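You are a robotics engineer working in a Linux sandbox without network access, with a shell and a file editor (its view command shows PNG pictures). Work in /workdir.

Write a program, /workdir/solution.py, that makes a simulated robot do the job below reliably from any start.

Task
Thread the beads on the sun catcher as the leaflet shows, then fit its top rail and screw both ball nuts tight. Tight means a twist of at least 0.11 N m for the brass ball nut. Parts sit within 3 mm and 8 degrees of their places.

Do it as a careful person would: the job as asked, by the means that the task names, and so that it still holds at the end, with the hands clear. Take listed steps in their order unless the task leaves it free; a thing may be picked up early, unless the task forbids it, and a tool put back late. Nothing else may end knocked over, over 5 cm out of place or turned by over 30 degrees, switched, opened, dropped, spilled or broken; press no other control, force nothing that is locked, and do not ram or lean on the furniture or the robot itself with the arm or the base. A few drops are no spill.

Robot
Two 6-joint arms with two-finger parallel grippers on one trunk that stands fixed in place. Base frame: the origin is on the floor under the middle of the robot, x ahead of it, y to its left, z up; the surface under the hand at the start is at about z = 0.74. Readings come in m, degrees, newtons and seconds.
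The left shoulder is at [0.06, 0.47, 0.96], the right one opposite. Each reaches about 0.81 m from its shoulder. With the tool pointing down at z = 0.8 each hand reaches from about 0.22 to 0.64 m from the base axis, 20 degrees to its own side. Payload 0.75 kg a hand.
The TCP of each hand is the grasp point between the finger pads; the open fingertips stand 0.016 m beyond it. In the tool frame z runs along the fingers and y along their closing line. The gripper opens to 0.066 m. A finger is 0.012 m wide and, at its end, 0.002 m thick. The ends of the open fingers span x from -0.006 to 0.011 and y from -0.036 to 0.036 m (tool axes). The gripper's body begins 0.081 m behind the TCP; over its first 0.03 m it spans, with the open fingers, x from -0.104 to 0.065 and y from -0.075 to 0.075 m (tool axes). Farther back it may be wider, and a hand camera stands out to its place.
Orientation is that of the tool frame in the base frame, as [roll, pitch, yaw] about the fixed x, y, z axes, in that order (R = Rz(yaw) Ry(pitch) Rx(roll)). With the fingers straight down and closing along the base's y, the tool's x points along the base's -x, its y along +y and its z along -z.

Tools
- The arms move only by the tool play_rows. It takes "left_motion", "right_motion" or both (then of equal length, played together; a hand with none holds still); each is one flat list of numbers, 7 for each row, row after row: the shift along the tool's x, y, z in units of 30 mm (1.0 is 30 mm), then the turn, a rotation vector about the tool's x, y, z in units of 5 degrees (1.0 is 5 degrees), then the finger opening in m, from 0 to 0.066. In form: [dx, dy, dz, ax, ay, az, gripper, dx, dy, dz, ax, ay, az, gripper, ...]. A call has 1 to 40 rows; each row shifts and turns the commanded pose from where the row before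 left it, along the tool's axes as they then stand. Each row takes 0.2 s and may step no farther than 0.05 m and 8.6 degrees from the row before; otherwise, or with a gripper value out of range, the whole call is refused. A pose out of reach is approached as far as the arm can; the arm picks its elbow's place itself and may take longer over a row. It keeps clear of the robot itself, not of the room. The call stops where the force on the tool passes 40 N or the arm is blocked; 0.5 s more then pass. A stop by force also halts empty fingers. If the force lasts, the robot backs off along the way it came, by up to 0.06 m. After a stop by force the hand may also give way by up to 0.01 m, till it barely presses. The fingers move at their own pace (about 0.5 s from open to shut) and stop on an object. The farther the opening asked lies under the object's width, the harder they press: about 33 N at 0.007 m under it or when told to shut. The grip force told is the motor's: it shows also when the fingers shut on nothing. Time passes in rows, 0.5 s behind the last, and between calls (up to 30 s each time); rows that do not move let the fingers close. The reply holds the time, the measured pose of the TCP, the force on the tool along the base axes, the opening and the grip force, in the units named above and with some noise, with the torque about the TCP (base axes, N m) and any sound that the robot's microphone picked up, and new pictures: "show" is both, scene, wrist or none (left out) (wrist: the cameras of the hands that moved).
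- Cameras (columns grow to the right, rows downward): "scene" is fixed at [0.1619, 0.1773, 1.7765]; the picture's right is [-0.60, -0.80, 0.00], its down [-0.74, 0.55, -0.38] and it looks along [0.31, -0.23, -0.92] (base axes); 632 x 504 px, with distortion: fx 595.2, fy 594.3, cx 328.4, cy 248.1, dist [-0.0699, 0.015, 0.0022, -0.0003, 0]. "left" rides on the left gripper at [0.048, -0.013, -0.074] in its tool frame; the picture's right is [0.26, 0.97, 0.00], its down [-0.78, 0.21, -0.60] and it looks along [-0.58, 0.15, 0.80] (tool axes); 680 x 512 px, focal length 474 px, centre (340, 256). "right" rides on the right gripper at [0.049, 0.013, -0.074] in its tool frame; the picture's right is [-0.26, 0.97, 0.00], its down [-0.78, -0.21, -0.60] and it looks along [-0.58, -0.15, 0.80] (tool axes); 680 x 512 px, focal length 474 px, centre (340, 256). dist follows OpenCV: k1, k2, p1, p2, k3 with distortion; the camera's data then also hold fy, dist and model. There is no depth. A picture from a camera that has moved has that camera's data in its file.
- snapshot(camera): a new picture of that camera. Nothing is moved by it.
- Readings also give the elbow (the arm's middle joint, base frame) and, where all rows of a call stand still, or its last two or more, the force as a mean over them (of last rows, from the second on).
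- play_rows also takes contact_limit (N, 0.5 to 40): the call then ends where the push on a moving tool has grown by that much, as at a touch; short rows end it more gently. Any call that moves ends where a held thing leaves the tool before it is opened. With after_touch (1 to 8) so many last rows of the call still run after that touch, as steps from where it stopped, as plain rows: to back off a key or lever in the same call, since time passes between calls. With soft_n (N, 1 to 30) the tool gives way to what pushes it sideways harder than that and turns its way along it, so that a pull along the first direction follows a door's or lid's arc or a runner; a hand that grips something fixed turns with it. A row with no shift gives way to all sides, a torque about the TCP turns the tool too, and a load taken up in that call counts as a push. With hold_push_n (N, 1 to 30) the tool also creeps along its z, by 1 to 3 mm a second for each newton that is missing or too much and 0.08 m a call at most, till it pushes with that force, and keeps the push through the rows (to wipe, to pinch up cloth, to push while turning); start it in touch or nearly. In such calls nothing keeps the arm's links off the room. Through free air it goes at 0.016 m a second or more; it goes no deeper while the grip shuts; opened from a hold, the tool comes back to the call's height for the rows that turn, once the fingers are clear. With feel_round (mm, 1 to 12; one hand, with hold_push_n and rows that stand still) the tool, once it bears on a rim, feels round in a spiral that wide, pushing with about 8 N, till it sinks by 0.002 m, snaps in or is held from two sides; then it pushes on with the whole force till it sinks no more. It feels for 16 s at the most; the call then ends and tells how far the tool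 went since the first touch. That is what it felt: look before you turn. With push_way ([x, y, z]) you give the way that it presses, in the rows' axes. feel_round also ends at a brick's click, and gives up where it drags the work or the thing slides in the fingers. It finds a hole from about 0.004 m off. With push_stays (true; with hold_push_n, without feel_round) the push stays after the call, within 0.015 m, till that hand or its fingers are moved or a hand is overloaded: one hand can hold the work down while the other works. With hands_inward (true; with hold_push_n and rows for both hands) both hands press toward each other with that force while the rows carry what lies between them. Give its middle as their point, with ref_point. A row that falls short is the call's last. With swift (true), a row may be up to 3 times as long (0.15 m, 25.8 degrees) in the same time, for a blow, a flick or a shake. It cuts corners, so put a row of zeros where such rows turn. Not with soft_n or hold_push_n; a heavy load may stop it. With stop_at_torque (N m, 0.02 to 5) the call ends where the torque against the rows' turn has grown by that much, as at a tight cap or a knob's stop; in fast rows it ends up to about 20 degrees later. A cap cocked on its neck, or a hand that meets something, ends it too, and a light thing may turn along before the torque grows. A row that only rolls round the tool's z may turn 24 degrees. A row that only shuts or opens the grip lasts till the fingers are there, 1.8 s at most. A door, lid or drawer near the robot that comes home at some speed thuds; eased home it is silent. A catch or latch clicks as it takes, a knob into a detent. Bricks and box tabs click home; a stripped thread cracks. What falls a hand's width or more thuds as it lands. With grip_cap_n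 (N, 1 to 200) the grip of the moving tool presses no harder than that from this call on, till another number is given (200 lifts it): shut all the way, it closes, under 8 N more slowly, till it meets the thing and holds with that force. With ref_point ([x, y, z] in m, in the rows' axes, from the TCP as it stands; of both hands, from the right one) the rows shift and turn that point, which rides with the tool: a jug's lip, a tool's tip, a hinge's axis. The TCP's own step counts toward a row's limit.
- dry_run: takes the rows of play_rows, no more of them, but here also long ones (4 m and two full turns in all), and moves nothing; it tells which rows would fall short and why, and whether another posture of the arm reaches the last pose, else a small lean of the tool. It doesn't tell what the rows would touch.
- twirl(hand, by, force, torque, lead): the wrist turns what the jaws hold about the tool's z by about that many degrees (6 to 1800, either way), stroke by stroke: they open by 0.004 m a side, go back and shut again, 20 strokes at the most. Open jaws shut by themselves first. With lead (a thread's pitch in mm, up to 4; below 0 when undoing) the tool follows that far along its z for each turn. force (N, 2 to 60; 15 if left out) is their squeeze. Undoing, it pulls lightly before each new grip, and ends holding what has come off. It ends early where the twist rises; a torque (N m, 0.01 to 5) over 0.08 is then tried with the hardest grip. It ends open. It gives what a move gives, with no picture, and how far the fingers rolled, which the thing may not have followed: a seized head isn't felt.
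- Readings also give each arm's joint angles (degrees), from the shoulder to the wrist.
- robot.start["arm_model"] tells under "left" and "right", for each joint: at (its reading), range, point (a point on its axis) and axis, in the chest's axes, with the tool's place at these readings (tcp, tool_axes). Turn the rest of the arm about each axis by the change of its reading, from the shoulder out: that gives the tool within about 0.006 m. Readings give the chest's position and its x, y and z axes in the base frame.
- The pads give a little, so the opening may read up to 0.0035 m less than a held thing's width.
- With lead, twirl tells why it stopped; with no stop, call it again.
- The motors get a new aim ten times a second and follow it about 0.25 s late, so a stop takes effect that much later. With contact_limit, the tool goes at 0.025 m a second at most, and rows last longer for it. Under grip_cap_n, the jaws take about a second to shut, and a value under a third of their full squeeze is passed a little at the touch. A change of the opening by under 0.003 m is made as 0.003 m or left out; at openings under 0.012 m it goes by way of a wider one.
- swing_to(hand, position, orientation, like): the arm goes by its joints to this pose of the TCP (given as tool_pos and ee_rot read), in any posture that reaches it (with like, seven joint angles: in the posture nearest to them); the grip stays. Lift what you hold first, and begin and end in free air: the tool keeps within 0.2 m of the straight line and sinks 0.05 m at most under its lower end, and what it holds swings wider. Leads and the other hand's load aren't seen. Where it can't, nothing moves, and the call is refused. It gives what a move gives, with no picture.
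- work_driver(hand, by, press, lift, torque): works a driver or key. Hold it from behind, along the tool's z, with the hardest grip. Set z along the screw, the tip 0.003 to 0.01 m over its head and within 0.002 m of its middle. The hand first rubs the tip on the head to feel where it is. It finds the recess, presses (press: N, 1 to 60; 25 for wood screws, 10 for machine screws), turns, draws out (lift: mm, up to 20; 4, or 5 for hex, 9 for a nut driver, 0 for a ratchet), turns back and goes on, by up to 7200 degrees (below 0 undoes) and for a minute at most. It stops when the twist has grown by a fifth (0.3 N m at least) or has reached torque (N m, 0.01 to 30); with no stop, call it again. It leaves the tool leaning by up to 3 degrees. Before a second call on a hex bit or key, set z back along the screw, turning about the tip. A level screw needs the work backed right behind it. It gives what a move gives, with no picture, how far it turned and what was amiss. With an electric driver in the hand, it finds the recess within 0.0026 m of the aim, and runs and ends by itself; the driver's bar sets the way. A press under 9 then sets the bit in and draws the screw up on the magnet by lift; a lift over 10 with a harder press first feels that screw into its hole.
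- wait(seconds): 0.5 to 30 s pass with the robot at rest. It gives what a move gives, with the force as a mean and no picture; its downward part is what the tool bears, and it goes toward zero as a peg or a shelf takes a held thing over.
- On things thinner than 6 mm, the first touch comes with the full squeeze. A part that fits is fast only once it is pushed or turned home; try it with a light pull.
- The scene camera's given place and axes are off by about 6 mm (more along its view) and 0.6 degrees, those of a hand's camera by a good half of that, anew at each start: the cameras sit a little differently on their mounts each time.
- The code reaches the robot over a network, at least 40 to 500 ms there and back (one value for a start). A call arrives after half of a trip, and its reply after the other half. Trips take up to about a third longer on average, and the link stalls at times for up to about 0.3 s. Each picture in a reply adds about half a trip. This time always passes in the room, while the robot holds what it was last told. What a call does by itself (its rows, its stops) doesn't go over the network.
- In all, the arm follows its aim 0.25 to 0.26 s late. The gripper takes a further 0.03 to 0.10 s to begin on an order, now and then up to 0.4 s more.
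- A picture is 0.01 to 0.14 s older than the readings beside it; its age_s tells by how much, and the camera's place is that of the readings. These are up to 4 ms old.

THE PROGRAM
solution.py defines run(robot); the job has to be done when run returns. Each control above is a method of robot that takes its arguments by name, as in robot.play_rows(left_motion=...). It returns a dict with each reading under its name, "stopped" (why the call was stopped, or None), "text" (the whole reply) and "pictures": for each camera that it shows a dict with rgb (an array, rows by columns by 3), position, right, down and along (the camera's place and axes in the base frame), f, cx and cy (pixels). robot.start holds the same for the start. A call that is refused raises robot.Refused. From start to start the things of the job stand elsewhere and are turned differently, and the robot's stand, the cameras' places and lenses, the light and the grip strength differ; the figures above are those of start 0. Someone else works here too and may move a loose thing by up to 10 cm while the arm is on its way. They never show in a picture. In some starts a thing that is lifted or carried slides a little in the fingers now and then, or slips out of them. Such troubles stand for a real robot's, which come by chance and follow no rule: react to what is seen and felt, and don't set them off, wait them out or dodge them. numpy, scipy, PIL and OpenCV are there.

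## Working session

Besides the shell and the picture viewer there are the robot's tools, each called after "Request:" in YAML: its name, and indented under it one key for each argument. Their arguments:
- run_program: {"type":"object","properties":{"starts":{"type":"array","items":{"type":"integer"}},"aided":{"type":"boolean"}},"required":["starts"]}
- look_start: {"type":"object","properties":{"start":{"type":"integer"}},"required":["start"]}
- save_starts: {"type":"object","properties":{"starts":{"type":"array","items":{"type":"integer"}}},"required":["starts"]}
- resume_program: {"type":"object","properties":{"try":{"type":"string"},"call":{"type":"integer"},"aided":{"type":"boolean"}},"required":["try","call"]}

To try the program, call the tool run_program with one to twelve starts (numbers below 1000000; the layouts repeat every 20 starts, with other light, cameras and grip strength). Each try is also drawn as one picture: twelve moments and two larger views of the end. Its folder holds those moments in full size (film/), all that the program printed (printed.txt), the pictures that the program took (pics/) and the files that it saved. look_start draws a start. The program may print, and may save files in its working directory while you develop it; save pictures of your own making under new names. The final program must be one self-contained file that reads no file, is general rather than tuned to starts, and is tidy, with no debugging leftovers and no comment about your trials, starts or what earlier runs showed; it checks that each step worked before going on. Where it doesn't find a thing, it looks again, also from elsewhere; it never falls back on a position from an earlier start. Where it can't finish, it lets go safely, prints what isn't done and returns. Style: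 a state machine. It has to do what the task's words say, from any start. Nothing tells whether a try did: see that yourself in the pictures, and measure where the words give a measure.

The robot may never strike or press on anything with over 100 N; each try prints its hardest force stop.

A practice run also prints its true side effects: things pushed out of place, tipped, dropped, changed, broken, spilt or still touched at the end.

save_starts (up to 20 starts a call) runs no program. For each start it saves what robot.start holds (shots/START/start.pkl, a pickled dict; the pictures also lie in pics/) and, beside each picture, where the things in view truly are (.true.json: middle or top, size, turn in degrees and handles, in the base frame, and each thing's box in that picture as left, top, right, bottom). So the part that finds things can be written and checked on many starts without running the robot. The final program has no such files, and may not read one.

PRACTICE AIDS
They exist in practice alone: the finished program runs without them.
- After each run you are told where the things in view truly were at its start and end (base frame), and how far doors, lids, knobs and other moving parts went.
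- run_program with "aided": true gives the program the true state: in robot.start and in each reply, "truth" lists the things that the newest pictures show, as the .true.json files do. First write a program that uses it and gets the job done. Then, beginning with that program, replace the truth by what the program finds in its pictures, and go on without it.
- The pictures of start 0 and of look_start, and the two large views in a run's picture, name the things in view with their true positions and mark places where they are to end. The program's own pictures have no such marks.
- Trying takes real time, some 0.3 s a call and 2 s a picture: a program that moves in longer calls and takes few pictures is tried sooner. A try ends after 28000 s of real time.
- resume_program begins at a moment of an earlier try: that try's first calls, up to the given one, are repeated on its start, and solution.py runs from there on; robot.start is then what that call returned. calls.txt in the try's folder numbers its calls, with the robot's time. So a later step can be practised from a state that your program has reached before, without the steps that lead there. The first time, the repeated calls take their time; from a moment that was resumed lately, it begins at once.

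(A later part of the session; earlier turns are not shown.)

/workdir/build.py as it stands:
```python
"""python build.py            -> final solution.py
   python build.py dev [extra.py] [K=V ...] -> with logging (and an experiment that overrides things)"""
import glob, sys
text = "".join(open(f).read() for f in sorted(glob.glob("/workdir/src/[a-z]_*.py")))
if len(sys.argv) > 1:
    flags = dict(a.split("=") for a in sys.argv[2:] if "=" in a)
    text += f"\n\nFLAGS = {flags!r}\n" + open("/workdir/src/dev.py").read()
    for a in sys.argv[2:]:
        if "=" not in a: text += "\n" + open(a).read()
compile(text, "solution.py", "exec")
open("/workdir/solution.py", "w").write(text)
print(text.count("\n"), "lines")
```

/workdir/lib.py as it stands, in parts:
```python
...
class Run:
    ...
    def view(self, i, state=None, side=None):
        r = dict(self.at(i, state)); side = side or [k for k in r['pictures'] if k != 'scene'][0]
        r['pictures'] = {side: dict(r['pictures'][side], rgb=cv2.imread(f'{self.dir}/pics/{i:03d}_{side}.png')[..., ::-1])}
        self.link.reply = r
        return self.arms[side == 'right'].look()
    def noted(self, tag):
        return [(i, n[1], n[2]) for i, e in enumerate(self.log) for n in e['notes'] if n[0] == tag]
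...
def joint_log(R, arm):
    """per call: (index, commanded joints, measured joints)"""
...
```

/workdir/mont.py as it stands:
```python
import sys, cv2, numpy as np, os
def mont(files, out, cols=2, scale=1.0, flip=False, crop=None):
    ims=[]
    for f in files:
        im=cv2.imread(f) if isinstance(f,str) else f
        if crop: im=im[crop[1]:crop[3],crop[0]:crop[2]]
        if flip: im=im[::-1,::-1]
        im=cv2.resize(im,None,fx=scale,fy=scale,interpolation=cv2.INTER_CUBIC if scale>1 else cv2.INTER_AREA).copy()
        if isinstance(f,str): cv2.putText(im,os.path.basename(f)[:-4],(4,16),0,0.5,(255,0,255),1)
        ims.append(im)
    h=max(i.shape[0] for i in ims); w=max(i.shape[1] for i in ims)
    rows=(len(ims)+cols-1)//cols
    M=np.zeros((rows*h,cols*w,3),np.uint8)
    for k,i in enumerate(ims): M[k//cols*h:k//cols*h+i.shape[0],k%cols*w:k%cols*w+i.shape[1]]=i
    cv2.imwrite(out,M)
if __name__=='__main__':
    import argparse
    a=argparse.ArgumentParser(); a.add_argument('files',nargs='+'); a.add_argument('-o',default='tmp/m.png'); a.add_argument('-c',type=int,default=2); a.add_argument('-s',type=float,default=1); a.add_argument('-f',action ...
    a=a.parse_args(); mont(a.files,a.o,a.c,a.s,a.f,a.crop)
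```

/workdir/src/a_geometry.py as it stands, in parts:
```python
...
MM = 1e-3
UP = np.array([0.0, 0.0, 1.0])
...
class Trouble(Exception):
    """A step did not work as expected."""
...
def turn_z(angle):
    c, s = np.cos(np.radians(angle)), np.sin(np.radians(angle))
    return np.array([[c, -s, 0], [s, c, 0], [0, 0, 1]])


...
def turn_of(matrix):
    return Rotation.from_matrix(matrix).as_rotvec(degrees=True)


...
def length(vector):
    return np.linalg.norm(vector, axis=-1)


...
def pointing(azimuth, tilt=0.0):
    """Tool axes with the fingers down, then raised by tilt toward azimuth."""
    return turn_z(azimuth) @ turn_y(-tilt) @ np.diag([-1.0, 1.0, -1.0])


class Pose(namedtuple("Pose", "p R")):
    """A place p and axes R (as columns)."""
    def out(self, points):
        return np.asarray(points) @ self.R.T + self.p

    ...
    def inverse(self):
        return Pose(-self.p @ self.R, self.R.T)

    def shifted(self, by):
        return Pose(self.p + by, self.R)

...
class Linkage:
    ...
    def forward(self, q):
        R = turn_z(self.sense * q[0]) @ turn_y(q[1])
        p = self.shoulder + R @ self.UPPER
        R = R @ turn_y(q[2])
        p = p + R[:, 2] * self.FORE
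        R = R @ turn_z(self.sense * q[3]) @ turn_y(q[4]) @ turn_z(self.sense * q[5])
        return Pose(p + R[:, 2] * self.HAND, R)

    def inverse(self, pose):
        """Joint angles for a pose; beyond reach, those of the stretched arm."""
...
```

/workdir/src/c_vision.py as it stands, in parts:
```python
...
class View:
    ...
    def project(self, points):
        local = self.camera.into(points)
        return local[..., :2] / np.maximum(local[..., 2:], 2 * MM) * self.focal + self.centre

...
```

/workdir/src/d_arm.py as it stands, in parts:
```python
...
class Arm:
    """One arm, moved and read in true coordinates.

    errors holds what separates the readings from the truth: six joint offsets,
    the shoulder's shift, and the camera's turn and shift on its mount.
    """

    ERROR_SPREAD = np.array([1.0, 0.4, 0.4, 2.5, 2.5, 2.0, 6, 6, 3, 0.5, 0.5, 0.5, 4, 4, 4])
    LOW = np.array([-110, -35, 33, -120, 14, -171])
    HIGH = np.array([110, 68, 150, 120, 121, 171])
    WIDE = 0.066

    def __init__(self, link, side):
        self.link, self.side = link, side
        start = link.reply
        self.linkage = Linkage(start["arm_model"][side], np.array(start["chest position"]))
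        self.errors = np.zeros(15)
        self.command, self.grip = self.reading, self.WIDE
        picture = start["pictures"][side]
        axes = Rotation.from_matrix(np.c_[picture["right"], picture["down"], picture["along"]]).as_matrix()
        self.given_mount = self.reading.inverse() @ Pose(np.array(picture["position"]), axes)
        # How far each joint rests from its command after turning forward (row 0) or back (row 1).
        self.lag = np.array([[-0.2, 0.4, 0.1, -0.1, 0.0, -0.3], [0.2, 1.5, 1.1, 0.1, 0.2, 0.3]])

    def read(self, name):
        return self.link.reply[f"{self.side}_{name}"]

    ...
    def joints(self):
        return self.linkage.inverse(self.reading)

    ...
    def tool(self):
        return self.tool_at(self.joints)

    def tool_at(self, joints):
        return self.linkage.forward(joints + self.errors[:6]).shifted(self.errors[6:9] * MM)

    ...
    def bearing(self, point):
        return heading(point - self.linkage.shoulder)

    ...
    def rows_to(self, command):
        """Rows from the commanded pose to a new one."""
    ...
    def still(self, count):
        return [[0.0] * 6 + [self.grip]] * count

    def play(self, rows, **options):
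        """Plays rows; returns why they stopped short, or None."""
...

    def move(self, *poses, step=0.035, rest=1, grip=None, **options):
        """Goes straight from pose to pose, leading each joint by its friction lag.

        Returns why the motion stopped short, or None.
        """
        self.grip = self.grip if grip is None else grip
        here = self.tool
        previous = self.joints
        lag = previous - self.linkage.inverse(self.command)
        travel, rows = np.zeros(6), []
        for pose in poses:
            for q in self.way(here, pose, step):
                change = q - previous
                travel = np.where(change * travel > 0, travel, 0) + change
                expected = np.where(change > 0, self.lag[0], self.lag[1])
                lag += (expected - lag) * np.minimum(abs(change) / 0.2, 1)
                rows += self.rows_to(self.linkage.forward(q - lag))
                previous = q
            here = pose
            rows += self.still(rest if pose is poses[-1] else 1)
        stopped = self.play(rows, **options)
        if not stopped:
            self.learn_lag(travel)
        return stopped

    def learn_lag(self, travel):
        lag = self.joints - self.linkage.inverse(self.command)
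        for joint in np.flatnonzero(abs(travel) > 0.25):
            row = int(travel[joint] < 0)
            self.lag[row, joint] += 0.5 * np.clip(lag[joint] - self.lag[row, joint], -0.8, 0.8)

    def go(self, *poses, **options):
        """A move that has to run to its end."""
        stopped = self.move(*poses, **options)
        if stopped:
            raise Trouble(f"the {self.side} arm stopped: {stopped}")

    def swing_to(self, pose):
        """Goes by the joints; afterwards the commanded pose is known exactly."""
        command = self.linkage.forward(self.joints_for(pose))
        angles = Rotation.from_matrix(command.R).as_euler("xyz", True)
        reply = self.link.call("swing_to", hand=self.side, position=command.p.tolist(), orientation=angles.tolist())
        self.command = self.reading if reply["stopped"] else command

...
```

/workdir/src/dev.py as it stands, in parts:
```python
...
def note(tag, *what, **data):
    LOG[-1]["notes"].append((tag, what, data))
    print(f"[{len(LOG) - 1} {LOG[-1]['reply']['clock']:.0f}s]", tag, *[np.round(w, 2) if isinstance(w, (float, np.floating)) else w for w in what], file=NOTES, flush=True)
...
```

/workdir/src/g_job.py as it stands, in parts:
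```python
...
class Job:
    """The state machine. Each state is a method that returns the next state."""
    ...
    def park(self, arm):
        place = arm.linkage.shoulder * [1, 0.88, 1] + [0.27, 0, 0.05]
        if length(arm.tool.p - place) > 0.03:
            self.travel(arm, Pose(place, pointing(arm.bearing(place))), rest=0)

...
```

```bash
cd /workdir; cat > t2.py <<'E'
from lib import *
R=Run('008_start2')
for arm in R.arms:
    J=joint_log(R,arm)[3:-1];C=[arm.linkage.forward(c) for i,c,m in J];M=np.array([m for i,c,m in J])
    def score(f):
        Q=np.array([arm.linkage.inverse(f(c)) for c in C]);return np.std(np.diff(M-Q,axis=0),axis=0)
    print('none',score(lambda c:c))
    for ps in(.5,1,2):
        print('pos',ps,score(lambda c:Pose(np.round(c.p/MM/ps)*ps*MM,c.R)))
    for a in(.25,.5,.573,1):
        print('eul',a,score(lambda c:Pose(c.p,Rotation.from_euler('xyz',np.round(Rotation.from_matrix(c.R).as_euler('xyz',True)/a)*a,True).as_matrix())))
    print('quat',score(lambda c:Pose(c.p,Rotation.from_quat(np.round(Rotation.from_matrix(c.R).as_quat(),2)).as_matrix())))
    print([round(R.log[i]['reply']['clock']-R.log[i-1]['reply']['clock'],1) for i,c,m in J[:25]])
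    A=turn_z(arm.bearing(C[0].p))
    for k in range(2,25): print(k,(arm.linkage.forward(M[k]).p-C[k].p)@A/MM,turn_of(arm.linkage.forward(M[k]).R@C[k].R.T)@A,M[k]-J[k][1],R.log[J[k][0]]['reply'][arm.side+'_joint angles'],R.log[J[k][0]]['reply'][arm.side+'_contact_force'])
    break
E
python t2.py
```

```text
none [0.05 0.09 0.13 0.12 0.24 0.08]
pos 0.5 [0.06 0.11 0.17 0.12 0.23 0.09]
pos 1 [0.06 0.15 0.27 0.12 0.27 0.09]
pos 2 [0.09 0.23 0.39 0.13 0.31 0.12]
eul 0.25 [0.06 0.12 0.22 0.2  0.29 0.2 ]
eul 0.5 [0.09 0.19 0.37 0.28 0.44 0.29]
eul 0.573 [0.09 0.22 0.41 0.31 0.5  0.33]
eul 1 [0.13 0.24 0.46 0.45 0.55 0.4 ]
quat [0.12 0.27 0.56 0.43 0.64 0.37]
[0.9, 0.9, 0.9, 0.9, 0.9, 0.9, 0.9, 0.9, 0.9, 0.8, 0.9, 0.9, 0.9, 0.9, 1.0, 0.8, 0.9, 0.9, 0.9, 0.9, 0.9, 0.9, 0.8, 0.9, 0.9]
2 [ -1.52  -0.53 -13.44] [-0.13  1.3  -0.15] [-0.02  0.85  0.62  0.27 -0.21 -0.18] [61.3, 41.9, 0.0, 51.6, -9.2, 59.9, 20.4] [-0.7, 2.7, 0.3]
3 [ -1.14  -0.54 -13.3 ] [-0.16  1.24 -0.18] [-0.04  0.91  0.5   0.32 -0.21 -0.23] [61.3, 41.9, 0.0, 51.6, -9.2, 59.9, 20.4] [1.4, -1.1, 0.5]
4 [ -2.02  -0.49 -13.96] [-0.19  1.51 -0.16] [-0.05  0.89  0.57  0.37 -0.01 -0.25] [61.3, 41.9, 0.0, 51.6, -9.2, 60.3, 20.4] [-0.8, 1.8, 0.0]
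5 [ -1.61  -0.64 -13.72] [-0.2   1.36 -0.18] [-0.04  0.88  0.6   0.37 -0.17 -0.24] [61.3, 41.9, 0.0, 51.6, -9.2, 60.3, 20.4] [0.9, -1.1, 0.2]
6 [ -1.23  -0.65 -13.68] [-0.21  1.21 -0.21] [-0.04  0.86  0.68  0.36 -0.37 -0.23] [61.3, 41.9, 0.0, 51.7, -9.2, 60.3, 20.4] [1.3, -1.4, 1.1]
7 [ -3.27  -0.02 -15.64] [-0.17  1.9  -0.09] [-0.08  0.92  0.74  0.37  0.2  -0.25] [61.3, 41.9, 0.0, 51.8, -9.1, 61.0, 20.4] [-1.8, 3.8, -0.4]
8 [ -3.65  -0.01 -15.88] [-0.25  2.03 -0.11] [-0.11  0.91  0.75  0.49  0.31 -0.34] [61.3, 41.9, 0.0, 51.8, -9.1, 60.9, 20.4] [-0.4, 1.3, 0.0]
9 [ -3.75   0.07 -15.62] [-0.21  2.08 -0.09] [-0.1   0.92  0.67  0.45  0.44 -0.32] [61.3, 41.9, 0.0, 51.7, -9.1, 60.9, 20.4] [-2.6, 4.6, -0.6]
10 [ -3.75  -0.26 -14.46] [-0.16  2.03  0.04] [-0.03  0.89  0.53  0.3   0.6  -0.12] [61.3, 41.9, 0.0, 51.5, -9.1, 61.0, 20.4] [-1.7, 3.7, -0.7]
11 [ -3.85  -0.18 -14.6 ] [-0.23  2.16  0.01] [-0.07  0.96  0.38  0.44  0.79 -0.23] [61.3, 42.0, 0.0, 51.4, -9.1, 61.0, 20.4] [-1.6, 4.8, 0.0]
12 [ -3.45  -0.05 -14.54] [-0.17  2.11  0.04] [-0.06  1.03  0.24  0.36  0.81 -0.19] [61.3, 42.0, 0.0, 51.3, -9.1, 60.8, 20.4] [-2.4, 4.8, -1.3]
13 [ -2.71  -0.13 -14.58] [-0.17  1.95  0.02] [-0.05  1.1   0.17  0.34  0.65 -0.18] [61.3, 42.1, 0.0, 51.2, -9.1, 60.5, 20.4] [-1.4, 3.2, -0.5]
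14 [ -1.77  -0.45 -14.12] [-0.22  1.66 -0.05] [-0.05  1.11  0.15  0.4   0.37 -0.21] [61.3, 42.1, 0.0, 51.2, -9.1, 60.1, 20.4] [-0.4, -1.2, -0.5]
15 [ -1.91  -0.46 -14.57] [-0.19  1.72 -0.03] [-0.03  1.12  0.2   0.34  0.37 -0.16] [61.3, 42.1, 0.0, 51.3, -9.1, 59.9, 20.4] [1.0, 0.1, 0.6]
16 [ -1.26  -0.49 -14.61] [-0.19  1.55 -0.15] [-0.05  1.15  0.2   0.39  0.15 -0.28] [61.3, 42.1, 0.0, 51.4, -9.2, 59.5, 20.4] [1.6, -2.9, 1.7]
17 [ -1.63  -0.47 -15.06] [-0.18  1.7  -0.13] [-0.05  1.18  0.19  0.38  0.29 -0.27] [61.3, 42.1, 0.0, 51.4, -9.2, 59.5, 20.4] [-0.4, 2.6, -0.4]
18 [ -1.12  -0.45 -14.81] [-0.19  1.55 -0.15] [-0.05  1.2   0.16  0.39  0.15 -0.29] [61.3, 42.1, 0.0, 51.4, -9.2, 59.5, 20.4] [-2.1, 1.3, 0.9]
19 [ -0.8   -0.55 -14.67] [-0.19  1.4  -0.18] [-0.05  1.16  0.25  0.38 -0.05 -0.27] [61.3, 42.1, 0.0, 51.4, -9.2, 59.5, 20.4] [1.5, -2.3, 1.7]
20 [ -0.43  -0.56 -14.52] [-0.12  1.28 -0.15] [-0.02  1.16  0.25  0.26 -0.17 -0.18] [61.3, 42.1, 0.0, 51.4, -9.2, 59.5, 20.4] [0.0, 0.3, 0.3]
21 [ -1.91  -0.15 -13.78] [-0.12  1.76  0.02] [-0.03  1.16 -0.02  0.26  0.6  -0.14] [61.3, 42.1, 0.0, 51.1, -9.2, 60.5, 20.4] [-3.3, 4.9, -1.9]
22 [ -1.67  -0.2  -13.34] [-0.15  1.7  -0.01] [-0.05  1.17 -0.11  0.32  0.62 -0.19] [61.3, 42.1, 0.0, 51.0, -9.2, 60.6, 20.4] [-0.8, 0.4, -0.6]
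23 [ -1.52  -0.19 -13.4 ] [-0.19  1.65 -0.03] [-0.06  1.17 -0.08  0.36  0.53 -0.22] [61.3, 42.1, 0.0, 51.0, -9.2, 60.7, 20.4] [-1.4, 3.7, -1.0]
24 [ -1.49   0.25 -13.32] [-0.04  1.65 -0.04] [-0.06  1.17 -0.08  0.21  0.53 -0.22] [61.3, 42.1, 0.0, 51.0, -9.2, 60.7, 20.4] [2.0, -2.9, 0.3]
```

```bash
cd /workdir; sed -n '15,52p' runs/005_start12/printed.txt | cut -c1-90
```

```text
descend [-0.2 -0.3 -5.6] lag [-0.04  0.54 -0.12 -0.01  0.18  0.02] 46.0
descend [-0.3 -0.5 -8.2] lag [-0.07  0.58 -0.05  0.01  0.07 -0.03] 47.1
descend [-0.2 -0.5 -9.6] lag [-0.06  0.54 -0.13  0.    0.18 -0.01] 48.4
descend [ -1.3  -0.4 -11.9] lag [-0.05  0.39  0.15 -0.    0.06  0.01] 49.6
descend [ -1.2  -0.6 -13.6] lag [-0.08  0.43  0.01  0.01  0.26 -0.03] 50.7
descend [ -1.6  -0.3 -15.6] lag [-0.03  0.32  0.18 -0.01  0.1   0.03] 52.0
descend [ -1.1  -0.3 -17.3] lag [-0.03  0.38  0.03 -0.01  0.18  0.03] 53.1
descend [ -0.7  -0.4 -19.3] lag [-0.05  0.46 -0.07 -0.    0.21  0.01] 54.3
side 1 [ -0.7  -0.3 -19.8] lag [-0.19  0.49 -0.01  0.07  0.12 -0.19] 55.6
side 2 [ -0.7   0.1 -20.5] lag [-0.26  0.57  0.03  0.06 -0.   -0.15] 56.9
side 3 [ -1.3   0.6 -20.9] lag [-0.36  0.54  0.14  0.11  0.02 -0.27] 58.1
side 4 [ -1.5   2.  -21.3] lag [-0.35  0.59  0.13  0.26  0.08 -0.38] 59.4
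side 5 [ -1.7   2.1 -21.5] lag [-0.47  0.57  0.2   0.33  0.02 -0.55] 60.8
side 6 [ -1.4   3.3 -21.6] lag [-0.43  0.63  0.15  0.26  0.03 -0.36] 62.0
side 5 [ -1.7   3.4 -21.8] lag [-0.27  0.61  0.21  0.17 -0.02 -0.14] 63.2
side 4 [ -1.7   3.4 -21.9] lag [-0.11  0.67  0.13  0.1   0.1   0.07] 64.3
side 3 [ -1.7   3.4 -22. ] lag [0.06 0.66 0.15 0.01 0.08 0.29] 65.5
side 2 [ -2.1   3.3 -22.4] lag [ 0.14  0.65  0.27  0.11 -0.01  0.01] 66.7
side 1 [ -2.1   3.3 -22.5] lag [ 0.3   0.66  0.28  0.03 -0.03  0.22] 67.9
side 0 [ -2.1   2.7 -22.6] lag [ 0.36  0.67  0.28 -0.   -0.05  0.29] 69.1
side 1 [ -2.5   2.  -22.7] lag [ 0.3   0.53  0.45 -0.13  0.12  0.34] 70.4
side 2 [ -2.6   1.9 -23.5] lag [ 0.29  0.47  0.68 -0.12  0.05  0.32] 71.7
side 3 [ -2.3   1.9 -23.3] lag [ 0.28  0.32  0.84 -0.12  0.04  0.31] 72.9
side 4 [ -2.2   1.5 -25. ] lag [ 0.23  0.42  1.02 -0.09 -0.05  0.24] 74.0
side 5 [ -2.    1.5 -24.9] lag [ 0.17  0.28  1.2   0.09 -0.08  0.04] 75.3
side 6 [ -0.6   1.7 -24.5] lag [0.2  0.32 1.06 0.08 0.02 0.09] 76.4
side 5 [ -0.3   1.7 -24.4] lag [ 0.2   0.47  0.85  0.08 -0.02  0.08] 77.7
side 4 [ -0.2   1.5 -24.3] lag [ 0.23  0.65  0.57 -0.09  0.08  0.24] 78.8
side 3 [ -0.    1.6 -24.3] lag [0.18 0.84 0.3  0.09 0.16 0.06] 80.0
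side 2 [ -0.1   1.3 -24.5] lag [0.15 0.97 0.19 0.1  0.04 0.02] 81.2
side 1 [  0.2   1.4 -24.7] lag [ 0.21  1.16 -0.01 -0.08 -0.05  0.21] 82.4
side 0 [ -0.6   1.3 -25.3] lag [ 0.14  1.29 -0.08  0.11 -0.01  0.  ] 83.7
shake [ 0.6  0.6 -9.2] lag [ 0.13  1.66 -0.73 -0.18  0.77  0.21] 89.2
shake [ -8.    1.4 -12.7] lag [ 0.24  0.67  1.32 -0.18  0.01  0.5 ] 94.6
shake [ -3.2   0.2 -11. ] lag [ 0.08  1.19  0.31 -0.15  0.2   0.42] 100.2
shake [ -3.8  -0.1 -11.1] lag [ 0.03  1.1   0.46 -0.14  0.15  0.09] 105.7
shake [ -4.5   0.5 -12.4] lag [ 0.08  1.22  0.5  -0.01  0.28  0.04] 111.2
shake [ -4.5  -2.1 -10.8] lag [-0.24  0.95  0.59 -0.1   0.16 -0.01] 116.8
```

```bash
cd /workdir
python - <<'E'
s=open('src/d_arm.py').read()
a=s.index('        # How far each joint rests'); b=s.index('    def read(')
s=s[:a]+'\n'+s[b:]
s=s.replace('''    WIDE = 0.066
''','''    SAG = np.array([0, 0.6, 0.3, 0, 0.1, 0])
    WIDE = 0.066
''')
a=s.index('    def move(self'); b=s.index('    def swing_to(')
s=s[:a]+'''    def move(self, *poses, step=0.035, rest=1, grip=None, **options):
        """Goes straight from pose to pose, to within some millimetres; returns why it stopped short, or None."""
        self.grip = self.grip if grip is None else grip
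        here, rows = self.tool_at(self.linkage.inverse(self.command) + self.SAG), []
        for pose in poses:
            for q in self.way(here, pose, step):
                rows += self.rows_to(self.linkage.forward(q - self.SAG))
            here = pose
            rows += self.still(rest if pose is poses[-1] else 1)
        return self.play(rows, **options)

    def go(self, *poses, **options):
        """A move that has to run to its end."""
        stopped = self.move(*poses, **options)
        if stopped:
            raise Trouble(f"the {self.side} arm stopped: {stopped}")

    def shift(self, *ways, step=0.02, rest=0, **options):
        """Shifts the commanded pose without turning it; returns why it stopped short, or None."""
        rows = []
        for way in ways:
            count = int(length(way) / step) + 1
            for _ in range(count):
                rows += self.rows_to(self.command.shifted(way / count))
            rows += self.still(rest if way is ways[-1] else 1)
        return self.play(rows, **options)

    def outward(self):
        """Axes that point away from the shoulder, round it and up."""
        return turn_z(self.bearing(self.tool.p))

    def creep(self, point, **options):
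        """One step toward a point, only in the directions in which hover has taken up the joints' friction."""
        axes = self.outward()
        way = np.minimum((point - self.tool.p) @ axes, 0)
        return self.shift(axes @ way, **options)

    def hover(self, point, tolerance):
        """Brings the TCP to a point from above, outside and one side, so that no joint has to turn back.

        Returns whether it came to lie within tolerance of the point, seen from above.
        """
        for _ in range(4):
            run_up = self.outward() @ [7 * MM, 14 * MM, 22 * MM]
            self.shift(point + run_up - self.tool.p, -0.75 * run_up, step=0.008)
            for share in (0.12, 0.04, 0, 0, 0):
                self.creep(point + share * run_up)
                miss = (self.tool.p - point) @ self.outward()
                if share < 0.1 and (np.max(miss[:2]) < tolerance / 2 and miss[2] < 2 * MM):
                    break
            if length(miss[:2]) < tolerance:
                return True
        return False

'''+s[b:]
open('src/d_arm.py','w').write(s)
E
cat > e2.py <<'E'
def work(self):
    rng=np.random.default_rng(1)
    for arm in self.arms:
        place = arm.linkage.shoulder * [1, 0.88, 1] + [0.27, 0, 0.05]
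        arm.swing_to(Pose(place, pointing(arm.bearing(place))))
    _shift=Arm.shift;out=[]
    def shift(arm,*a,**k):
        r=_shift(arm,*a,**k);out.append((arm.tool.p-p)@arm.outward()/MM);return r
    Arm.shift=shift
    for arm,c,tilt in((self.left,np.array([.37,-.05,.94]),30),(self.right,np.array([.38,-.07,.94]),0)):
        for k in range(8):
            p=c+rng.uniform(-.03,.03,3)*[1,1,0];goal=Pose(p,pointing(arm.bearing(p)+rng.uniform(-20,20),tilt))
            arm.go(goal.shifted(UP*.04));out.clear()
            ok=arm.hover(p,.9*MM);note('hover',arm.side,round(arm.joints[2]),ok,*out);out.clear()
            for j in range(1,4): arm.creep(p-UP*.005*j,step=.0026)
            note('   down',*out)
            arm.go(goal.shifted(UP*.04),rest=0)
        self.park(arm)
Job.work=work
E
python build.py dev e2.py
```

```text
844 lines
```

Request:
run_program:
  starts: [2]
  aided: true

```text
start 2: the program ran to its end; ended at 249 s after 198 calls; force stops 0; side effects: none; picture: runs/009_start2/film.png
truly, at the start (base frame, m): sun catcher frame middle [0.431, -0.149, 0.812], turned 59.0 degrees; big blue round bead middle [0.371, 0.149, 0.75], turned -91.0 degrees; big green bicone bead middle [0.325, 0.017, 0.75], turned 124.0 degrees; big yellow round bead middle [0.413, -0.315, 0.755], turned 115.0 degrees; big red barrel bead middle [0.483, -0.309, 0.755], turned -26.0 degrees; big purple bicone bead middle [0.492, 0.019, 0.75], turned -153.0 degrees; big green bicone bead middle [0.334, -0.324, 0.75], turned 102.0 degrees; big yellow round bead middle [0.499, 0.235, 0.755], turned 83.0 degrees; big orange round bead middle [0.395, -0.37, 0.755], turned 114.0 degrees; big blue round bead middle [0.421, 0.022, 0.75], turned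 138.0 degrees; big red barrel bead middle [0.485, -0.405, 0.755], turned -69.0 degrees; big blue round bead middle [0.446, 0.159, 0.755], turned 140.0 degrees; big green bicone bead middle [0.404, 0.242, 0.755], turned -172.0 degrees; big yellow round bead middle [0.509, 0.15, 0.755], turned -136.0 degrees; big red barrel bead middle [0.467, 0.236, 0.755], turned -54.0 degrees; big purple bicone bead middle [0.337, -0.503, 0.751], turned 10.0 degrees
truly, at the end (base frame, m): sun catcher frame middle [0.431, -0.149, 0.812], turned 59.0 degrees; big blue round bead middle [0.371, 0.149, 0.75], turned -91.0 degrees; big green bicone bead middle [0.325, 0.017, 0.75], turned 124.0 degrees; big yellow round bead middle [0.413, -0.315, 0.755], turned 115.0 degrees; big red barrel bead middle [0.483, -0.309, 0.755], turned -26.0 degrees; big purple bicone bead middle [0.492, 0.019, 0.75], turned -153.0 degrees; big green bicone bead middle [0.334, -0.324, 0.75], turned 102.0 degrees; big yellow round bead middle [0.499, 0.235, 0.755], turned 83.0 degrees; big orange round bead middle [0.395, -0.37, 0.755], turned 114.0 degrees; big blue round bead middle [0.421, 0.022, 0.75], turned 138.0 degrees; big red barrel bead middle [0.485, -0.405, 0.755], turned -69.0 degrees; big blue round bead middle [0.446, 0.159, 0.755], turned 140.0 degrees; big green bicone bead middle [0.404, 0.242, 0.755], turned -172.0 degrees; big yellow round bead middle [0.509, 0.15, 0.755], turned -136.0 degrees; big red barrel bead middle [0.467, 0.236, 0.755], turned -54.0 degrees; big purple bicone bead middle [0.337, -0.503, 0.751], turned 10.0 degrees
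cpu 1 calls 199
```

```bash
cd /workdir; cat runs/009_start2/notes.txt | sed 's/\([0-9]\.[0-9]\)[0-9]/\1/g; s/  */ /g; s/^\[[0-9]* [0-9]*s\]//' | cut -c1-230
```

```text
 hover left 75 True [2.3 5.6 9.1 ] [1.0 2.9 4. ] [0.9 1.0 2.3 ] [0.0 0.6 0. ] [-0.2 -1.0 -0.8 ] [3.6 2.6 7.5 ] [ 0.5 2.8 -1.1 ] [ 0.2 0.9 -2. ] [ 0.2 0.4 -2.1 ] [-1.1 -0.4 -4.3 ] [0.8 2.2 3.4 ] [0.7 1.8 3.1 ] [1.1 0.4 3.5 ] [ 0.6 
 down [-1.8 -0.6 -6.3 ] [-1.9 -0.6 -7.8 ] [ -1.2 -0.7 -10.5 ]
 hover left 69 True [3.8 8.6 3.9 ] [ 0.9 0.0 -2.2 ] [ 0.5 0. -2.7 ] [ 0.1 0.0 -3.7 ]
 down [-0.7 -0.0 -5.6 ] [ -2.0 0.1 -10.5 ] [ -1.5 0.0 -11.7 ]
 hover left 58 True [1.7 7.0 1.3 ] [1.3 1.3 0.4 ] [-0.0 0.9 -2.1 ] [-0.3 0.9 -2.5 ] [-0.4 -0.5 -2.5 ]
 down [ 0.4 -0.9 -2.6 ] [-0.8 -2.4 -9.4 ] [ -2.3 -2.5 -16. ]
 hover left 77 True [ 2.1 5.7 18.4 ] [1.2 2.2 6.3 ] [ 0.0 -0.5 1.2 ]
 down [-0.2 -0.8 -4.9 ] [ -1.8 -0.8 -10.3 ] [ -1.0 -0.8 -14.1 ]
 hover left 70 True [4.6 2.4 5.9 ] [ 1.0 1.9 -3.6 ] [ 0.6 0.6 -4.3 ] [-0.1 0.2 -6.3 ]
 down [-0.5 0.2 -6.9 ] [ -1.8 -0.0 -10.2 ] [ -0.6 0.0 -10.6 ]
 hover left 58 True [2.6 4.0 5.3 ] [-0.2 2.6 -2.7 ] [-0.3 1.1 -3.1 ] [-0.4 -0.4 -2.8 ]
 down [-0.2 -1.8 -2.5 ] [-0.4 -1.8 -6.9 ] [ 0.9 -2.1 -8.6 ]
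 hover left 68 True [ 1.2 7.8 15.7 ] [-0.4 -0.8 4.5 ] [-0.2 -0.6 1.7 ]
 down [-0.7 -0.4 -2.2 ] [ 0.0 -0.2 -7.2 ] [ 0.7 -0.4 -15. ]
 hover left 80 True [ 2.0 4.2 17.4 ] [-0.6 2.5 5.6 ] [0.5 1.1 3.9 ] [-0.7 0.1 -1. ]
 down [-0.3 -0.1 -4.4 ] [ -1.5 0.0 -11.7 ] [ -1.5 0.0 -13.4 ]
 hover right 54 True [ 5.4 5.5 -1.8 ] [ 0.5 2.4 -5.1 ] [ 0.0 1.4 -5.4 ] [ 0.4 -0.9 -5.6 ] [-0.4 -1.0 -6.1 ] [0.9 3.9 5.9 ] [0.2 0.9 2.5 ] [0.3 0.9 2.2 ] [ 0.9 -0.8 1.5 ] [ 0.1 -0.9 -1.5 ] [0.9 4.1 3.1 ] [1.2 0.8 3.2 ] [0.4 0.6 0.9
 down [-0.2 -0.6 -4.3 ] [-0.6 -0.6 -8.8 ] [ 0.1 -1.1 -12.8 ]
 hover right 69 True [ 1.2 9.6 11.2] [0.1 1.1 3.6 ] [0.0 0.6 0.6 ] [-0.8 0.4 -1.2 ] [-0.9 -0.4 -0.9 ] [2.8 2.7 5.3 ] [0.9 1.6 1.1 ] [0.8 1.5 1. ] [-0.5 -0.5 -2.3 ]
 down [-1.3 -0.8 -5.8 ] [-0.4 -0.8 -6.3 ] [ -0.7 -0.9 -11.3 ]
 hover right 53 True [ 3.5 4.1 -2.9 ] [ 0.3 0.9 -3.3 ] [ 0.2 0.9 -3.3 ] [-0.2 -0.2 -3. ]
 down [-0.3 -0.6 -4.8 ] [-0.8 -0.6 -9.3 ] [ -0.4 -0.6 -12.7 ]
 hover right 56 True [0.4 4.0 7.1 ] [-0.1 2.5 2. ] [-0.1 1.0 1. ] [ 0.0 -0.3 1. ]
 down [ 0.5 -1.6 -3.4 ] [-0.4 -1.8 -9.6] [ -1.1 -1.8 -14. ]
 hover right 61 True [1.3 5.2 9.8 ] [0.3 2.5 2. ] [0.3 0.8 2.3 ] [ 0.7 0.3 -0.2 ] [ 0.2 -0.9 -0.4 ] [2.0 3.1 8. ] [0.6 1.3 1.1 ] [-0.5 1.0 -0.9 ] [-0.6 0.7 -1. ] [-0.9 0.6 -1.4 ] [-1.0 0.1 -1.9 ] [2.8 2.4 5.9 ] [0.2 1.6 0.5 ] [0.1
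 down [-0.0 0.0 -3.4 ] [ 1.1 -0.8 -6.9 ] [ -0.8 -1.1 -15.5 ]
 hover right 61 True [2.1 3.7 3.7 ] [1.4 2.1 1.5] [ 0.8 -0.2 -0.2 ] [ 0.7 -0.3 -0.1 ] [-0.1 -0.5 0.1 ]
 down [-1. -0.7 -3.4 ] [-1.5 -1.2 -9.7 ] [ -0.5 -1.2 -10.8 ]
 hover right 47 True [ 2.8 5.1 -5.6 ] [ 0.5 1.3 -4.3 ] [ 0.4 1.2 -4.3 ] [ 0.9 -0.9 -4.6 ] [-0.5 -0.9 -5.1 ] [2.2 4.3 6. ] [0.7 2.5 2.5 ] [ 0.5 -0.8 2.1 ] [-1.8 -1.2 -1.3 ] [3.6 2.9 3.3 ] [1.5 2.7 3.8 ] [-0.0 0.5 1.1 ] [-0.5 0.4 0.
 down [-1.2 0.3 -4.8 ] [-0.5 -0.9 -7.7 ] [ -1.8 -0.8 -16.2 ]
 hover right 75 True [ 3.3 4.0 14.6 ] [0.1 2.2 2.3 ] [-0.0 0.1 1. ]
 down [ 0. -0.2 -3.5] [-0.2 -0.3 -8.1 ] [ 0.0 -0.5 -13.1 ]
```

```bash
cd /workdir; cat > e2.py <<'E'
def work(self):
    rng=np.random.default_rng(1)
    for arm in self.arms:
        place = arm.linkage.shoulder * [1, 0.88, 1] + [0.27, 0, 0.05]
        arm.swing_to(Pose(place, pointing(arm.bearing(place))))
    for arm,c,tilt in((self.left,np.array([.37,-.05,.94]),30),(self.right,np.array([.38,-.07,.94]),0)):
        for k in range(3):
            p=c+rng.uniform(-.03,.03,3)*[1,1,0];goal=Pose(p,pointing(arm.bearing(p)+rng.uniform(-20,20),tilt))
            arm.go(goal.shifted(UP*.04),goal);A=arm.outward()
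            for name,ru,step in(('a',[6,12,22],.027),('b',[6,12,22],.009),('c',[6,12,22],.004),('d',[0,12,22],.009)):
                E=[];D=[];ru=A@ru*MM
                for j in range(4):
                    arm.shift(ru,step=.03);arm.shift(-ru,step=step);E.append((arm.tool.p-p)@A/MM)
                    arm.shift(-UP*.007,step=step);D.append((arm.tool.p-p)@A/MM-E[-1]);arm.shift(UP*.007)
                note('ilc',name,arm.side,round(arm.joints[2]),np.mean(E,0),np.std(E,0),np.mean(D,0),np.std(D,0))
            arm.go(goal.shifted(UP*.04),rest=0)
        self.park(arm)
Job.work=work
E
python build.py dev e2.py
```

```text
843 lines
```

Request:
run_program:
  starts: [2,12]
  aided: true

```text
start 2: the program ran to its end; ended at 432 s after 400 calls; force stops 0; side effects: none; picture: runs/010_start2/film.png
truly, at the start (base frame, m): sun catcher frame middle [0.431, -0.149, 0.812], turned 59.0 degrees; big blue round bead middle [0.371, 0.149, 0.75], turned -91.0 degrees; big green bicone bead middle [0.325, 0.017, 0.75], turned 124.0 degrees; big yellow round bead middle [0.413, -0.315, 0.755], turned 115.0 degrees; big red barrel bead middle [0.483, -0.309, 0.755], turned -26.0 degrees; big purple bicone bead middle [0.492, 0.019, 0.75], turned -153.0 degrees; big green bicone bead middle [0.334, -0.324, 0.75], turned 102.0 degrees; big yellow round bead middle [0.499, 0.235, 0.755], turned 83.0 degrees; big orange round bead middle [0.395, -0.37, 0.755], turned 114.0 degrees; big blue round bead middle [0.421, 0.022, 0.75], turned 138.0 degrees; big red barrel bead middle [0.485, -0.405, 0.755], turned -69.0 degrees; big blue round bead middle [0.446, 0.159, 0.755], turned 140.0 degrees; big green bicone bead middle [0.404, 0.242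, 0.755], turned -172.0 degrees; big yellow round bead middle [0.509, 0.15, 0.755], turned -136.0 degrees; big red barrel bead middle [0.467, 0.236, 0.755], turned -54.0 degrees; big purple bicone bead middle [0.337, -0.503, 0.751], turned 10.0 degrees
truly, at the end (base frame, m): sun catcher frame middle [0.431, -0.149, 0.812], turned 59.0 degrees; big blue round bead middle [0.371, 0.149, 0.75], turned -91.0 degrees; big green bicone bead middle [0.325, 0.017, 0.75], turned 124.0 degrees; big yellow round bead middle [0.413, -0.315, 0.755], turned 115.0 degrees; big red barrel bead middle [0.483, -0.309, 0.755], turned -26.0 degrees; big purple bicone bead middle [0.492, 0.019, 0.75], turned -153.0 degrees; big green bicone bead middle [0.334, -0.324, 0.75], turned 102.0 degrees; big yellow round bead middle [0.499, 0.235, 0.755], turned 83.0 degrees; big orange round bead middle [0.395, -0.37, 0.755], turned 114.0 degrees; big blue round bead middle [0.421, 0.022, 0.75], turned 138.0 degrees; big red barrel bead middle [0.485, -0.405, 0.755], turned -69.0 degrees; big blue round bead middle [0.446, 0.159, 0.755], turned 140.0 degrees; big green bicone bead middle [0.404, 0.242, 0.755], turned -172.0 degrees; big yellow round bead middle [0.509, 0.15, 0.755], turned -136.0 degrees; big red barrel bead middle [0.467, 0.236, 0.755], turned -54.0 degrees; big purple bicone bead middle [0.337, -0.503, 0.751], turned 10.0 degrees
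cpu 1 calls 401

start 12: the program ran to its end; ended at 556 s after 400 calls; force stops 0; side effects: none; picture: runs/010_start12/film.png
truly, at the start (base frame, m): sun catcher frame middle [0.532, -0.022, 0.812], turned -99.0 degrees; big blue round bead middle [0.415, 0.113, 0.75], turned 86.0 degrees; big green bicone bead middle [0.383, 0.218, 0.755], turned 56.0 degrees; big yellow round bead middle [0.436, -0.297, 0.755], turned 180.0 degrees; big red barrel bead middle [0.383, -0.319, 0.755], turned 99.0 degrees; big purple bicone bead middle [0.438, 0.196, 0.755], turned -86.0 degrees; big green bicone bead middle [0.333, -0.343, 0.75], turned -92.0 degrees; big yellow round bead middle [0.481, 0.333, 0.755], turned -86.0 degrees; big orange round bead middle [0.499, -0.315, 0.755], turned -159.0 degrees; big blue round bead middle [0.513, 0.125, 0.75], turned 176.0 degrees; big red barrel bead middle [0.493, -0.165, 0.75], turned 37.0 degrees; big blue round bead middle [0.482, 0.266, 0.755], turned -86.0 degrees; big green bicone bead middle [0.39, 0.307, 0.755], turned 87.0 degrees; big yellow round bead middle [0.491, 0.195, 0.755], turned -86.0 degrees; big red barrel bead middle [0.426, 0.348, 0.755], turned -87.0 degrees; big purple bicone bead middle [0.497, -0.421, 0.755], turned 150.0 degrees
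truly, at the end (base frame, m): sun catcher frame middle [0.532, -0.022, 0.812], turned -99.0 degrees; big blue round bead middle [0.415, 0.113, 0.75], turned 86.0 degrees; big green bicone bead middle [0.383, 0.218, 0.755], turned 56.0 degrees; big yellow round bead middle [0.436, -0.297, 0.755], turned 180.0 degrees; big red barrel bead middle [0.383, -0.319, 0.755], turned 99.0 degrees; big purple bicone bead middle [0.438, 0.196, 0.755], turned -86.0 degrees; big green bicone bead middle [0.333, -0.343, 0.75], turned -92.0 degrees; big yellow round bead middle [0.481, 0.333, 0.755], turned -86.0 degrees; big orange round bead middle [0.499, -0.315, 0.755], turned -159.0 degrees; big blue round bead middle [0.513, 0.125, 0.75], turned 176.0 degrees; big red barrel bead middle [0.493, -0.165, 0.75], turned 37.0 degrees; big blue round bead middle [0.482, 0.266, 0.755], turned -86.0 degrees; big green bicone bead middle [0.39, 0.307, 0.755], turned 87.0 degrees; big yellow round bead middle [0.491, 0.195, 0.755], turned -86.0 degrees; big red barrel bead middle [0.426, 0.348, 0.755], turned -87.0 degrees; big purple bicone bead middle [0.497, -0.421, 0.755], turned 150.0 degrees
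cpu 1 calls 401
```

```bash
cd /workdir; for s in 2 12; do cat runs/010_start$s/notes.txt | sed 's/\([0-9]\.[0-9]\)[0-9]/\1/g; s/  */ /g; s/^\[[0-9]* [0-9]*s\] ilc//' | sort -s -k1,1; done
```

```text
 a left 76 [-0.4 1.8 -3.1] [0.9 0.8 2.0] [ 0.4 -0.3 -3.5 ] [0.2 0.2 1.2]
 a left 71 [-0.7 2.3 -3.2 ] [0.4 0.5 2.1] [-0.4 -0.3 -4.3] [0.7 0.0 1.7 ]
 a left 60 [-3.0 1.9 -7.4] [1.1 1.0 1.5] [ 0.3 -0.4 -3.4 ] [0.5 0.1 1.2]
 a right 61 [ 0.6 1.1 -9.8] [1.0 0.9 1.5 ] [-0.4 -0.5 -5.7] [0.4 0.1 0.9]
 a right 72 [-0.9 2.8 -4.3 ] [0.8 0.4 1.1] [-0.6 -0.6 -5.5 ] [0.5 0.2 0.6]
 a right 65 [-0.4 4.5 -4.7] [1.2 0.4 2.2] [-0.4 -0.4 -6.2] [0.6 0.1 1.1]
 b left 77 [-1.0 1.5 -6.3] [0.9 0.6 1.9] [ 0.6 -0.0 -2.0] [0.2 0.1 0.2]
 b left 71 [-1.1 2.8 -7.0] [0.7 0.3 1.3] [-0.5 0.0 -4.1] [0.1 0.2 0.2]
 b left 62 [ -3.6 2.1 -12.1] [0.4 0.9 1.2] [-0.4 -0.1 -5.0] [0.2 0.2 0.8]
 b right 62 [ -0.2 1.6 -10.3] [0.6 0.7 1.4] [-0.0 -0.1 -4.8 ] [0.3 0.1 1.1]
 b right 72 [-1.8 2.7 -5.2 ] [0.6 0.8 0.9 ] [ 0.3 -0.2 -3.6 ] [0.5 0.2 0.7]
 b right 65 [-2.2 3.6 -8.1 ] [0.5 0.6 0.6] [ 0.5 -0.0 -3.6 ] [0.5 0.1 1.1]
 c left 77 [-1.7 3.3 -7.0] [0.3 0.9 0.7] [ 0.0 -0.4 -3.1] [0.5 0.2 1.0]
 c left 72 [ -2.7 2.9 -10.2] [0.7 0.4 1.2] [ 0.1 -0.0 -3.0] [0.8 0.1 1.5]
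 c left 61 [ -3.9 3.6 -12.5] [0.4 0.3 0.8] [-0.0 -0.2 -3.5] [0.9 0.6 1.8]
 c right 62 [ -0.7 3.2 -10.1] [0.8 1.0 1.5] [-0.5 -0.2 -5.1] [0.6 0.1 0.8]
 c right 72 [-0.9 3.9 -4.2 ] [0.5 0.5 1. ] [-0.6 -0.6 -5.4] [0.2 0.2 0.3]
 c right 65 [-1.0 4.1 -5.3] [0.5 0.9 1.4] [-0.4 -0.3 -6.0] [0.7 0.2 1.1]
 d left 77 [-1.6 2.2 -1.2] [0.3 0.0 2.0] [ 0.6 -0.0 -4.7] [0.2 0.1 1.6]
 d left 72 [-3.2 2.5 -4.3] [0.5 0.8 0.9] [ 0.4 0.2 -2.1] [0.2 0.2 0.8]
 d left 62 [-4.4 3.3 -8.0] [0.2 0.4 1.0] [-0.3 0.1 -4.5] [0.1 0.0 0.4]
 d right 62 [-0.7 3.4 -4.1] [0.6 0.3 1.8] [-0.0 -0.1 -5.4 ] [0.7 0.2 1. ]
 d right 71 [-1.1 3.9 -2.2] [0.6 0.8 1.5] [-0.0 -0.2 -4.6] [0.3 0.1 0.6]
 d right 65 [-1.9 4.8 -2.7] [0.5 0.7 1.0] [ 0.6 -0.0 -4.2] [0.5 0.2 1.1]
 a left 76 [ 1.0 3.1 -2.8 ] [0.9 0.7 2.7] [-0.1 -0.5 -4.6] [0.8 0.2 1.4]
 a left 72 [ 0.1 0.9 -4.0] [1.3 1.0 2.8] [ 0.1 -0.6 -3.5] [0.6 0.2 1.2]
 a left 61 [ -2.0 0.6 -11.6] [0.9 0.4 1.9] [ 0.5 -0.6 -3.1] [0.1 0.1 0.9]
 a right 61 [ 0.7 3.1 -12.6 ] [1.3 0.4 0.9] [-0.5 -0.5 -5.9 ] [0.4 0.1 0.8]
 a right 70 [ 1.7 1.1 -2.9 ] [0.7 0.4 0.8] [-0.0 -0.2 -4.7] [0.8 0.1 1.4]
 a right 65 [-0.9 3.7 -5.9 ] [0.7 1.1 1.8] [-0.0 -0.2 -4.9] [0.6 0.1 1.0]
 b left 76 [ 0.2 2.4 -4.8] [0.2 0.5 0.2] [-0.5 -0.0 -4.0] [0.5 0.1 0.6]
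 b left 71 [ 0.5 0.7 -4.3] [0.3 0.8 1.6] [-0.2 -0.0 -4.4] [0.3 0.2 0.6]
 b left 60 [ -1.6 1.5 -13.0] [1.2 0.6 3.5] [ 0.1 -0.0 -3.8 ] [1.0 0.0 2.1 ]
 b right 61 [ 1.1 1.7 -11.1 ] [0.6 0.9 1.7] [-0.3 -0.2 -6.2] [0.4 0.3 1.4]
 b right 71 [ 0.9 2.6 -4.8] [0.3 0.4 0.5] [-0.8 -0.3 -6.1] [0.2 0.2 0.3]
 b right 65 [ 0.6 4.4 -4.3] [1.0 0.6 2.6] [-0.2 -0.1 -5.8] [0.3 0.1 1.2]
 c left 77 [ 0.1 1.7 -4.4] [0.4 0.8 0.7] [-0.3 -0.1 -3.6] [0.4 0.1 0.5]
 c left 71 [-0.9 0.9 -7.9] [0.7 0.8 1.2] [ 0.4 -0.2 -2.3] [0.6 0.4 1.1]
 c left 61 [ -2.0 1.7 -13.6] [0.5 0.3 1.7] [ 0.0 -0.6 -3.3] [0.7 0.3 2.1]
 c right 62 [ 0.3 3.2 -11.8 ] [1.0 0.6 1.3] [-0.5 -0.3 -5.3] [0.4 0.1 0.8]
 c right 71 [ 1.3 4.6 -3.0] [0.2 0.3 0.7] [-0.6 -0.8 -5.8] [0.5 0.6 0.6]
 c right 65 [-0.0 4.3 -6.6 ] [0.6 0.3 1.8] [ 0.0 -0.1 -4.5] [0.6 0.1 1.3]
 d left 76 [-0.5 0.7 0.1 ] [0.4 0.4 1.8] [ 0.3 -0.1 -4.2] [0.4 0.2 1.6]
 d left 71 [-0.6 -0.1 -2.9 ] [0.7 0.2 1.4] [ 0.2 0.0 -3.6] [0.4 0.1 1.1]
 d left 61 [-3.4 0.0 -8.7] [0.4 0.4 1.5] [ 0.1 0.0 -3.2] [0.7 0.0 1.6]
 d right 62 [-0.8 2.1 -6.4 ] [0.4 0.3 2.0] [ 0.3 0.0 -4.3] [0.2 0.0 0.9]
 d right 71 [ 1.7 3.4 -0.3] [0.4 1.4 1. ] [-0.5 -0.1 -5.8 ] [0.5 0.1 0.6]
 d right 65 [-0.4 3.8 -2.7] [0.8 0.6 1.2] [-0.0 -0.0 -5.7] [0.8 0.0 1.7 ]
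```

```bash
cd /workdir; python - <<'E'
s=open('src/d_arm.py').read()
a=s.index('    def outward(self)'); b=s.index('    def swing_to(')
s=s[:a]+'''    def hover(self, point, tolerance, show="none"):
        """Brings the TCP over a point and within 3 mm of its height; returns how far aside it came to rest.

        The joints stick and slip, so small corrections are no use. The arm comes down again
        and again by the same way, each time aimed off by the mean of its misses so far.
        """
        axes = turn_z(self.bearing(point))
        offsets, sideways = [], []
        offset = (self.tool.p - self.command.p) @ axes - [0, 0, 7 * MM]
        miss = (self.tool.p - point) @ axes
        for attempt in range(14):
            leeway = tolerance * (1 + attempt / 14)
            turning = abs(miss[1]) > 0.7 * leeway
            run_up = axes @ [0, 12 * MM * turning, 20 * MM]
            way = (point - self.command.p) @ axes - offset
            stopped = self.shift(axes @ (way * [1, turning, 1]) + run_up, -run_up, step=0.012, show=show)
            if stopped:
                raise Trouble(f"the {self.side} arm stopped: {stopped}")
            miss = (self.tool.p - point) @ axes
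            if length(miss[:2]) < leeway and abs(miss[2]) < 3 * MM:
                break
            offsets.append((self.tool.p - self.command.p) @ axes)
            sideways += [offsets[-1][1]] * turning
            offset = np.mean(offsets[-4:], axis=0)
            offset[1] = np.mean(sideways[-4:] or offset[1:2])
        return length(miss[:2])

'''+s[b:]
open('src/d_arm.py','w').write(s)
E
cat > t2.py <<'E'
from lib import *
ims=[]
R=Run('006_start16')
for i,w,d in R.noted('close')[::1]:
    if 'rail' in w[0]: continue
    v=R.view(i);c=v.project(np.array(w[1]));x,y=np.clip(c.astype(int),70,[610,442]);ims.append(v.rgb[y-70:y+70,x-70:x+70,::-1][::-1,::-1])
R=Run('006_start0')
for i,w,d in R.noted('close'):
    if 'nut' in w[0]: v=R.view(i);c=v.project(np.array(w[1]));x,y=np.clip(c.astype(int),70,[610,442]);ims.append(v.rgb[y-70:y+70,x-70:x+70,::-1][::-1,::-1]);print(d)
mont(ims,'tmp/m.png',7,1.6)
E
python t2.py
```

```text
[ WARN:0@0.231] global loadsave.cpp:275 findDecoder imread_('/workdir/runs/006_start16/pics/024_left.png'): can't open/read file: check file path/integrity
Traceback (most recent call last):
  File "/workdir/t2.py", line 6, in <module>
    v=R.view(i);c=v.project(np.array(w[1]));x,y=np.clip(c.astype(int),70,[610,442]);ims.append(v.rgb[y-70:y+70,x-70:x+70,::-1][::-1,::-1])
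  File "/workdir/lib.py", line 38, in view
    r['pictures'] = {side: dict(r['pictures'][side], rgb=cv2.imread(f'{self.dir}/pics/{i:03d}_{side}.png')[..., ::-1])}
                                                         ~~~~~~~~~~~~~~~~~~~~~~~~~~~~~~~~~~~~~~~~~~~~~~~~~^^^^^^^^^^^
TypeError: 'NoneType' object is not subscriptable
```

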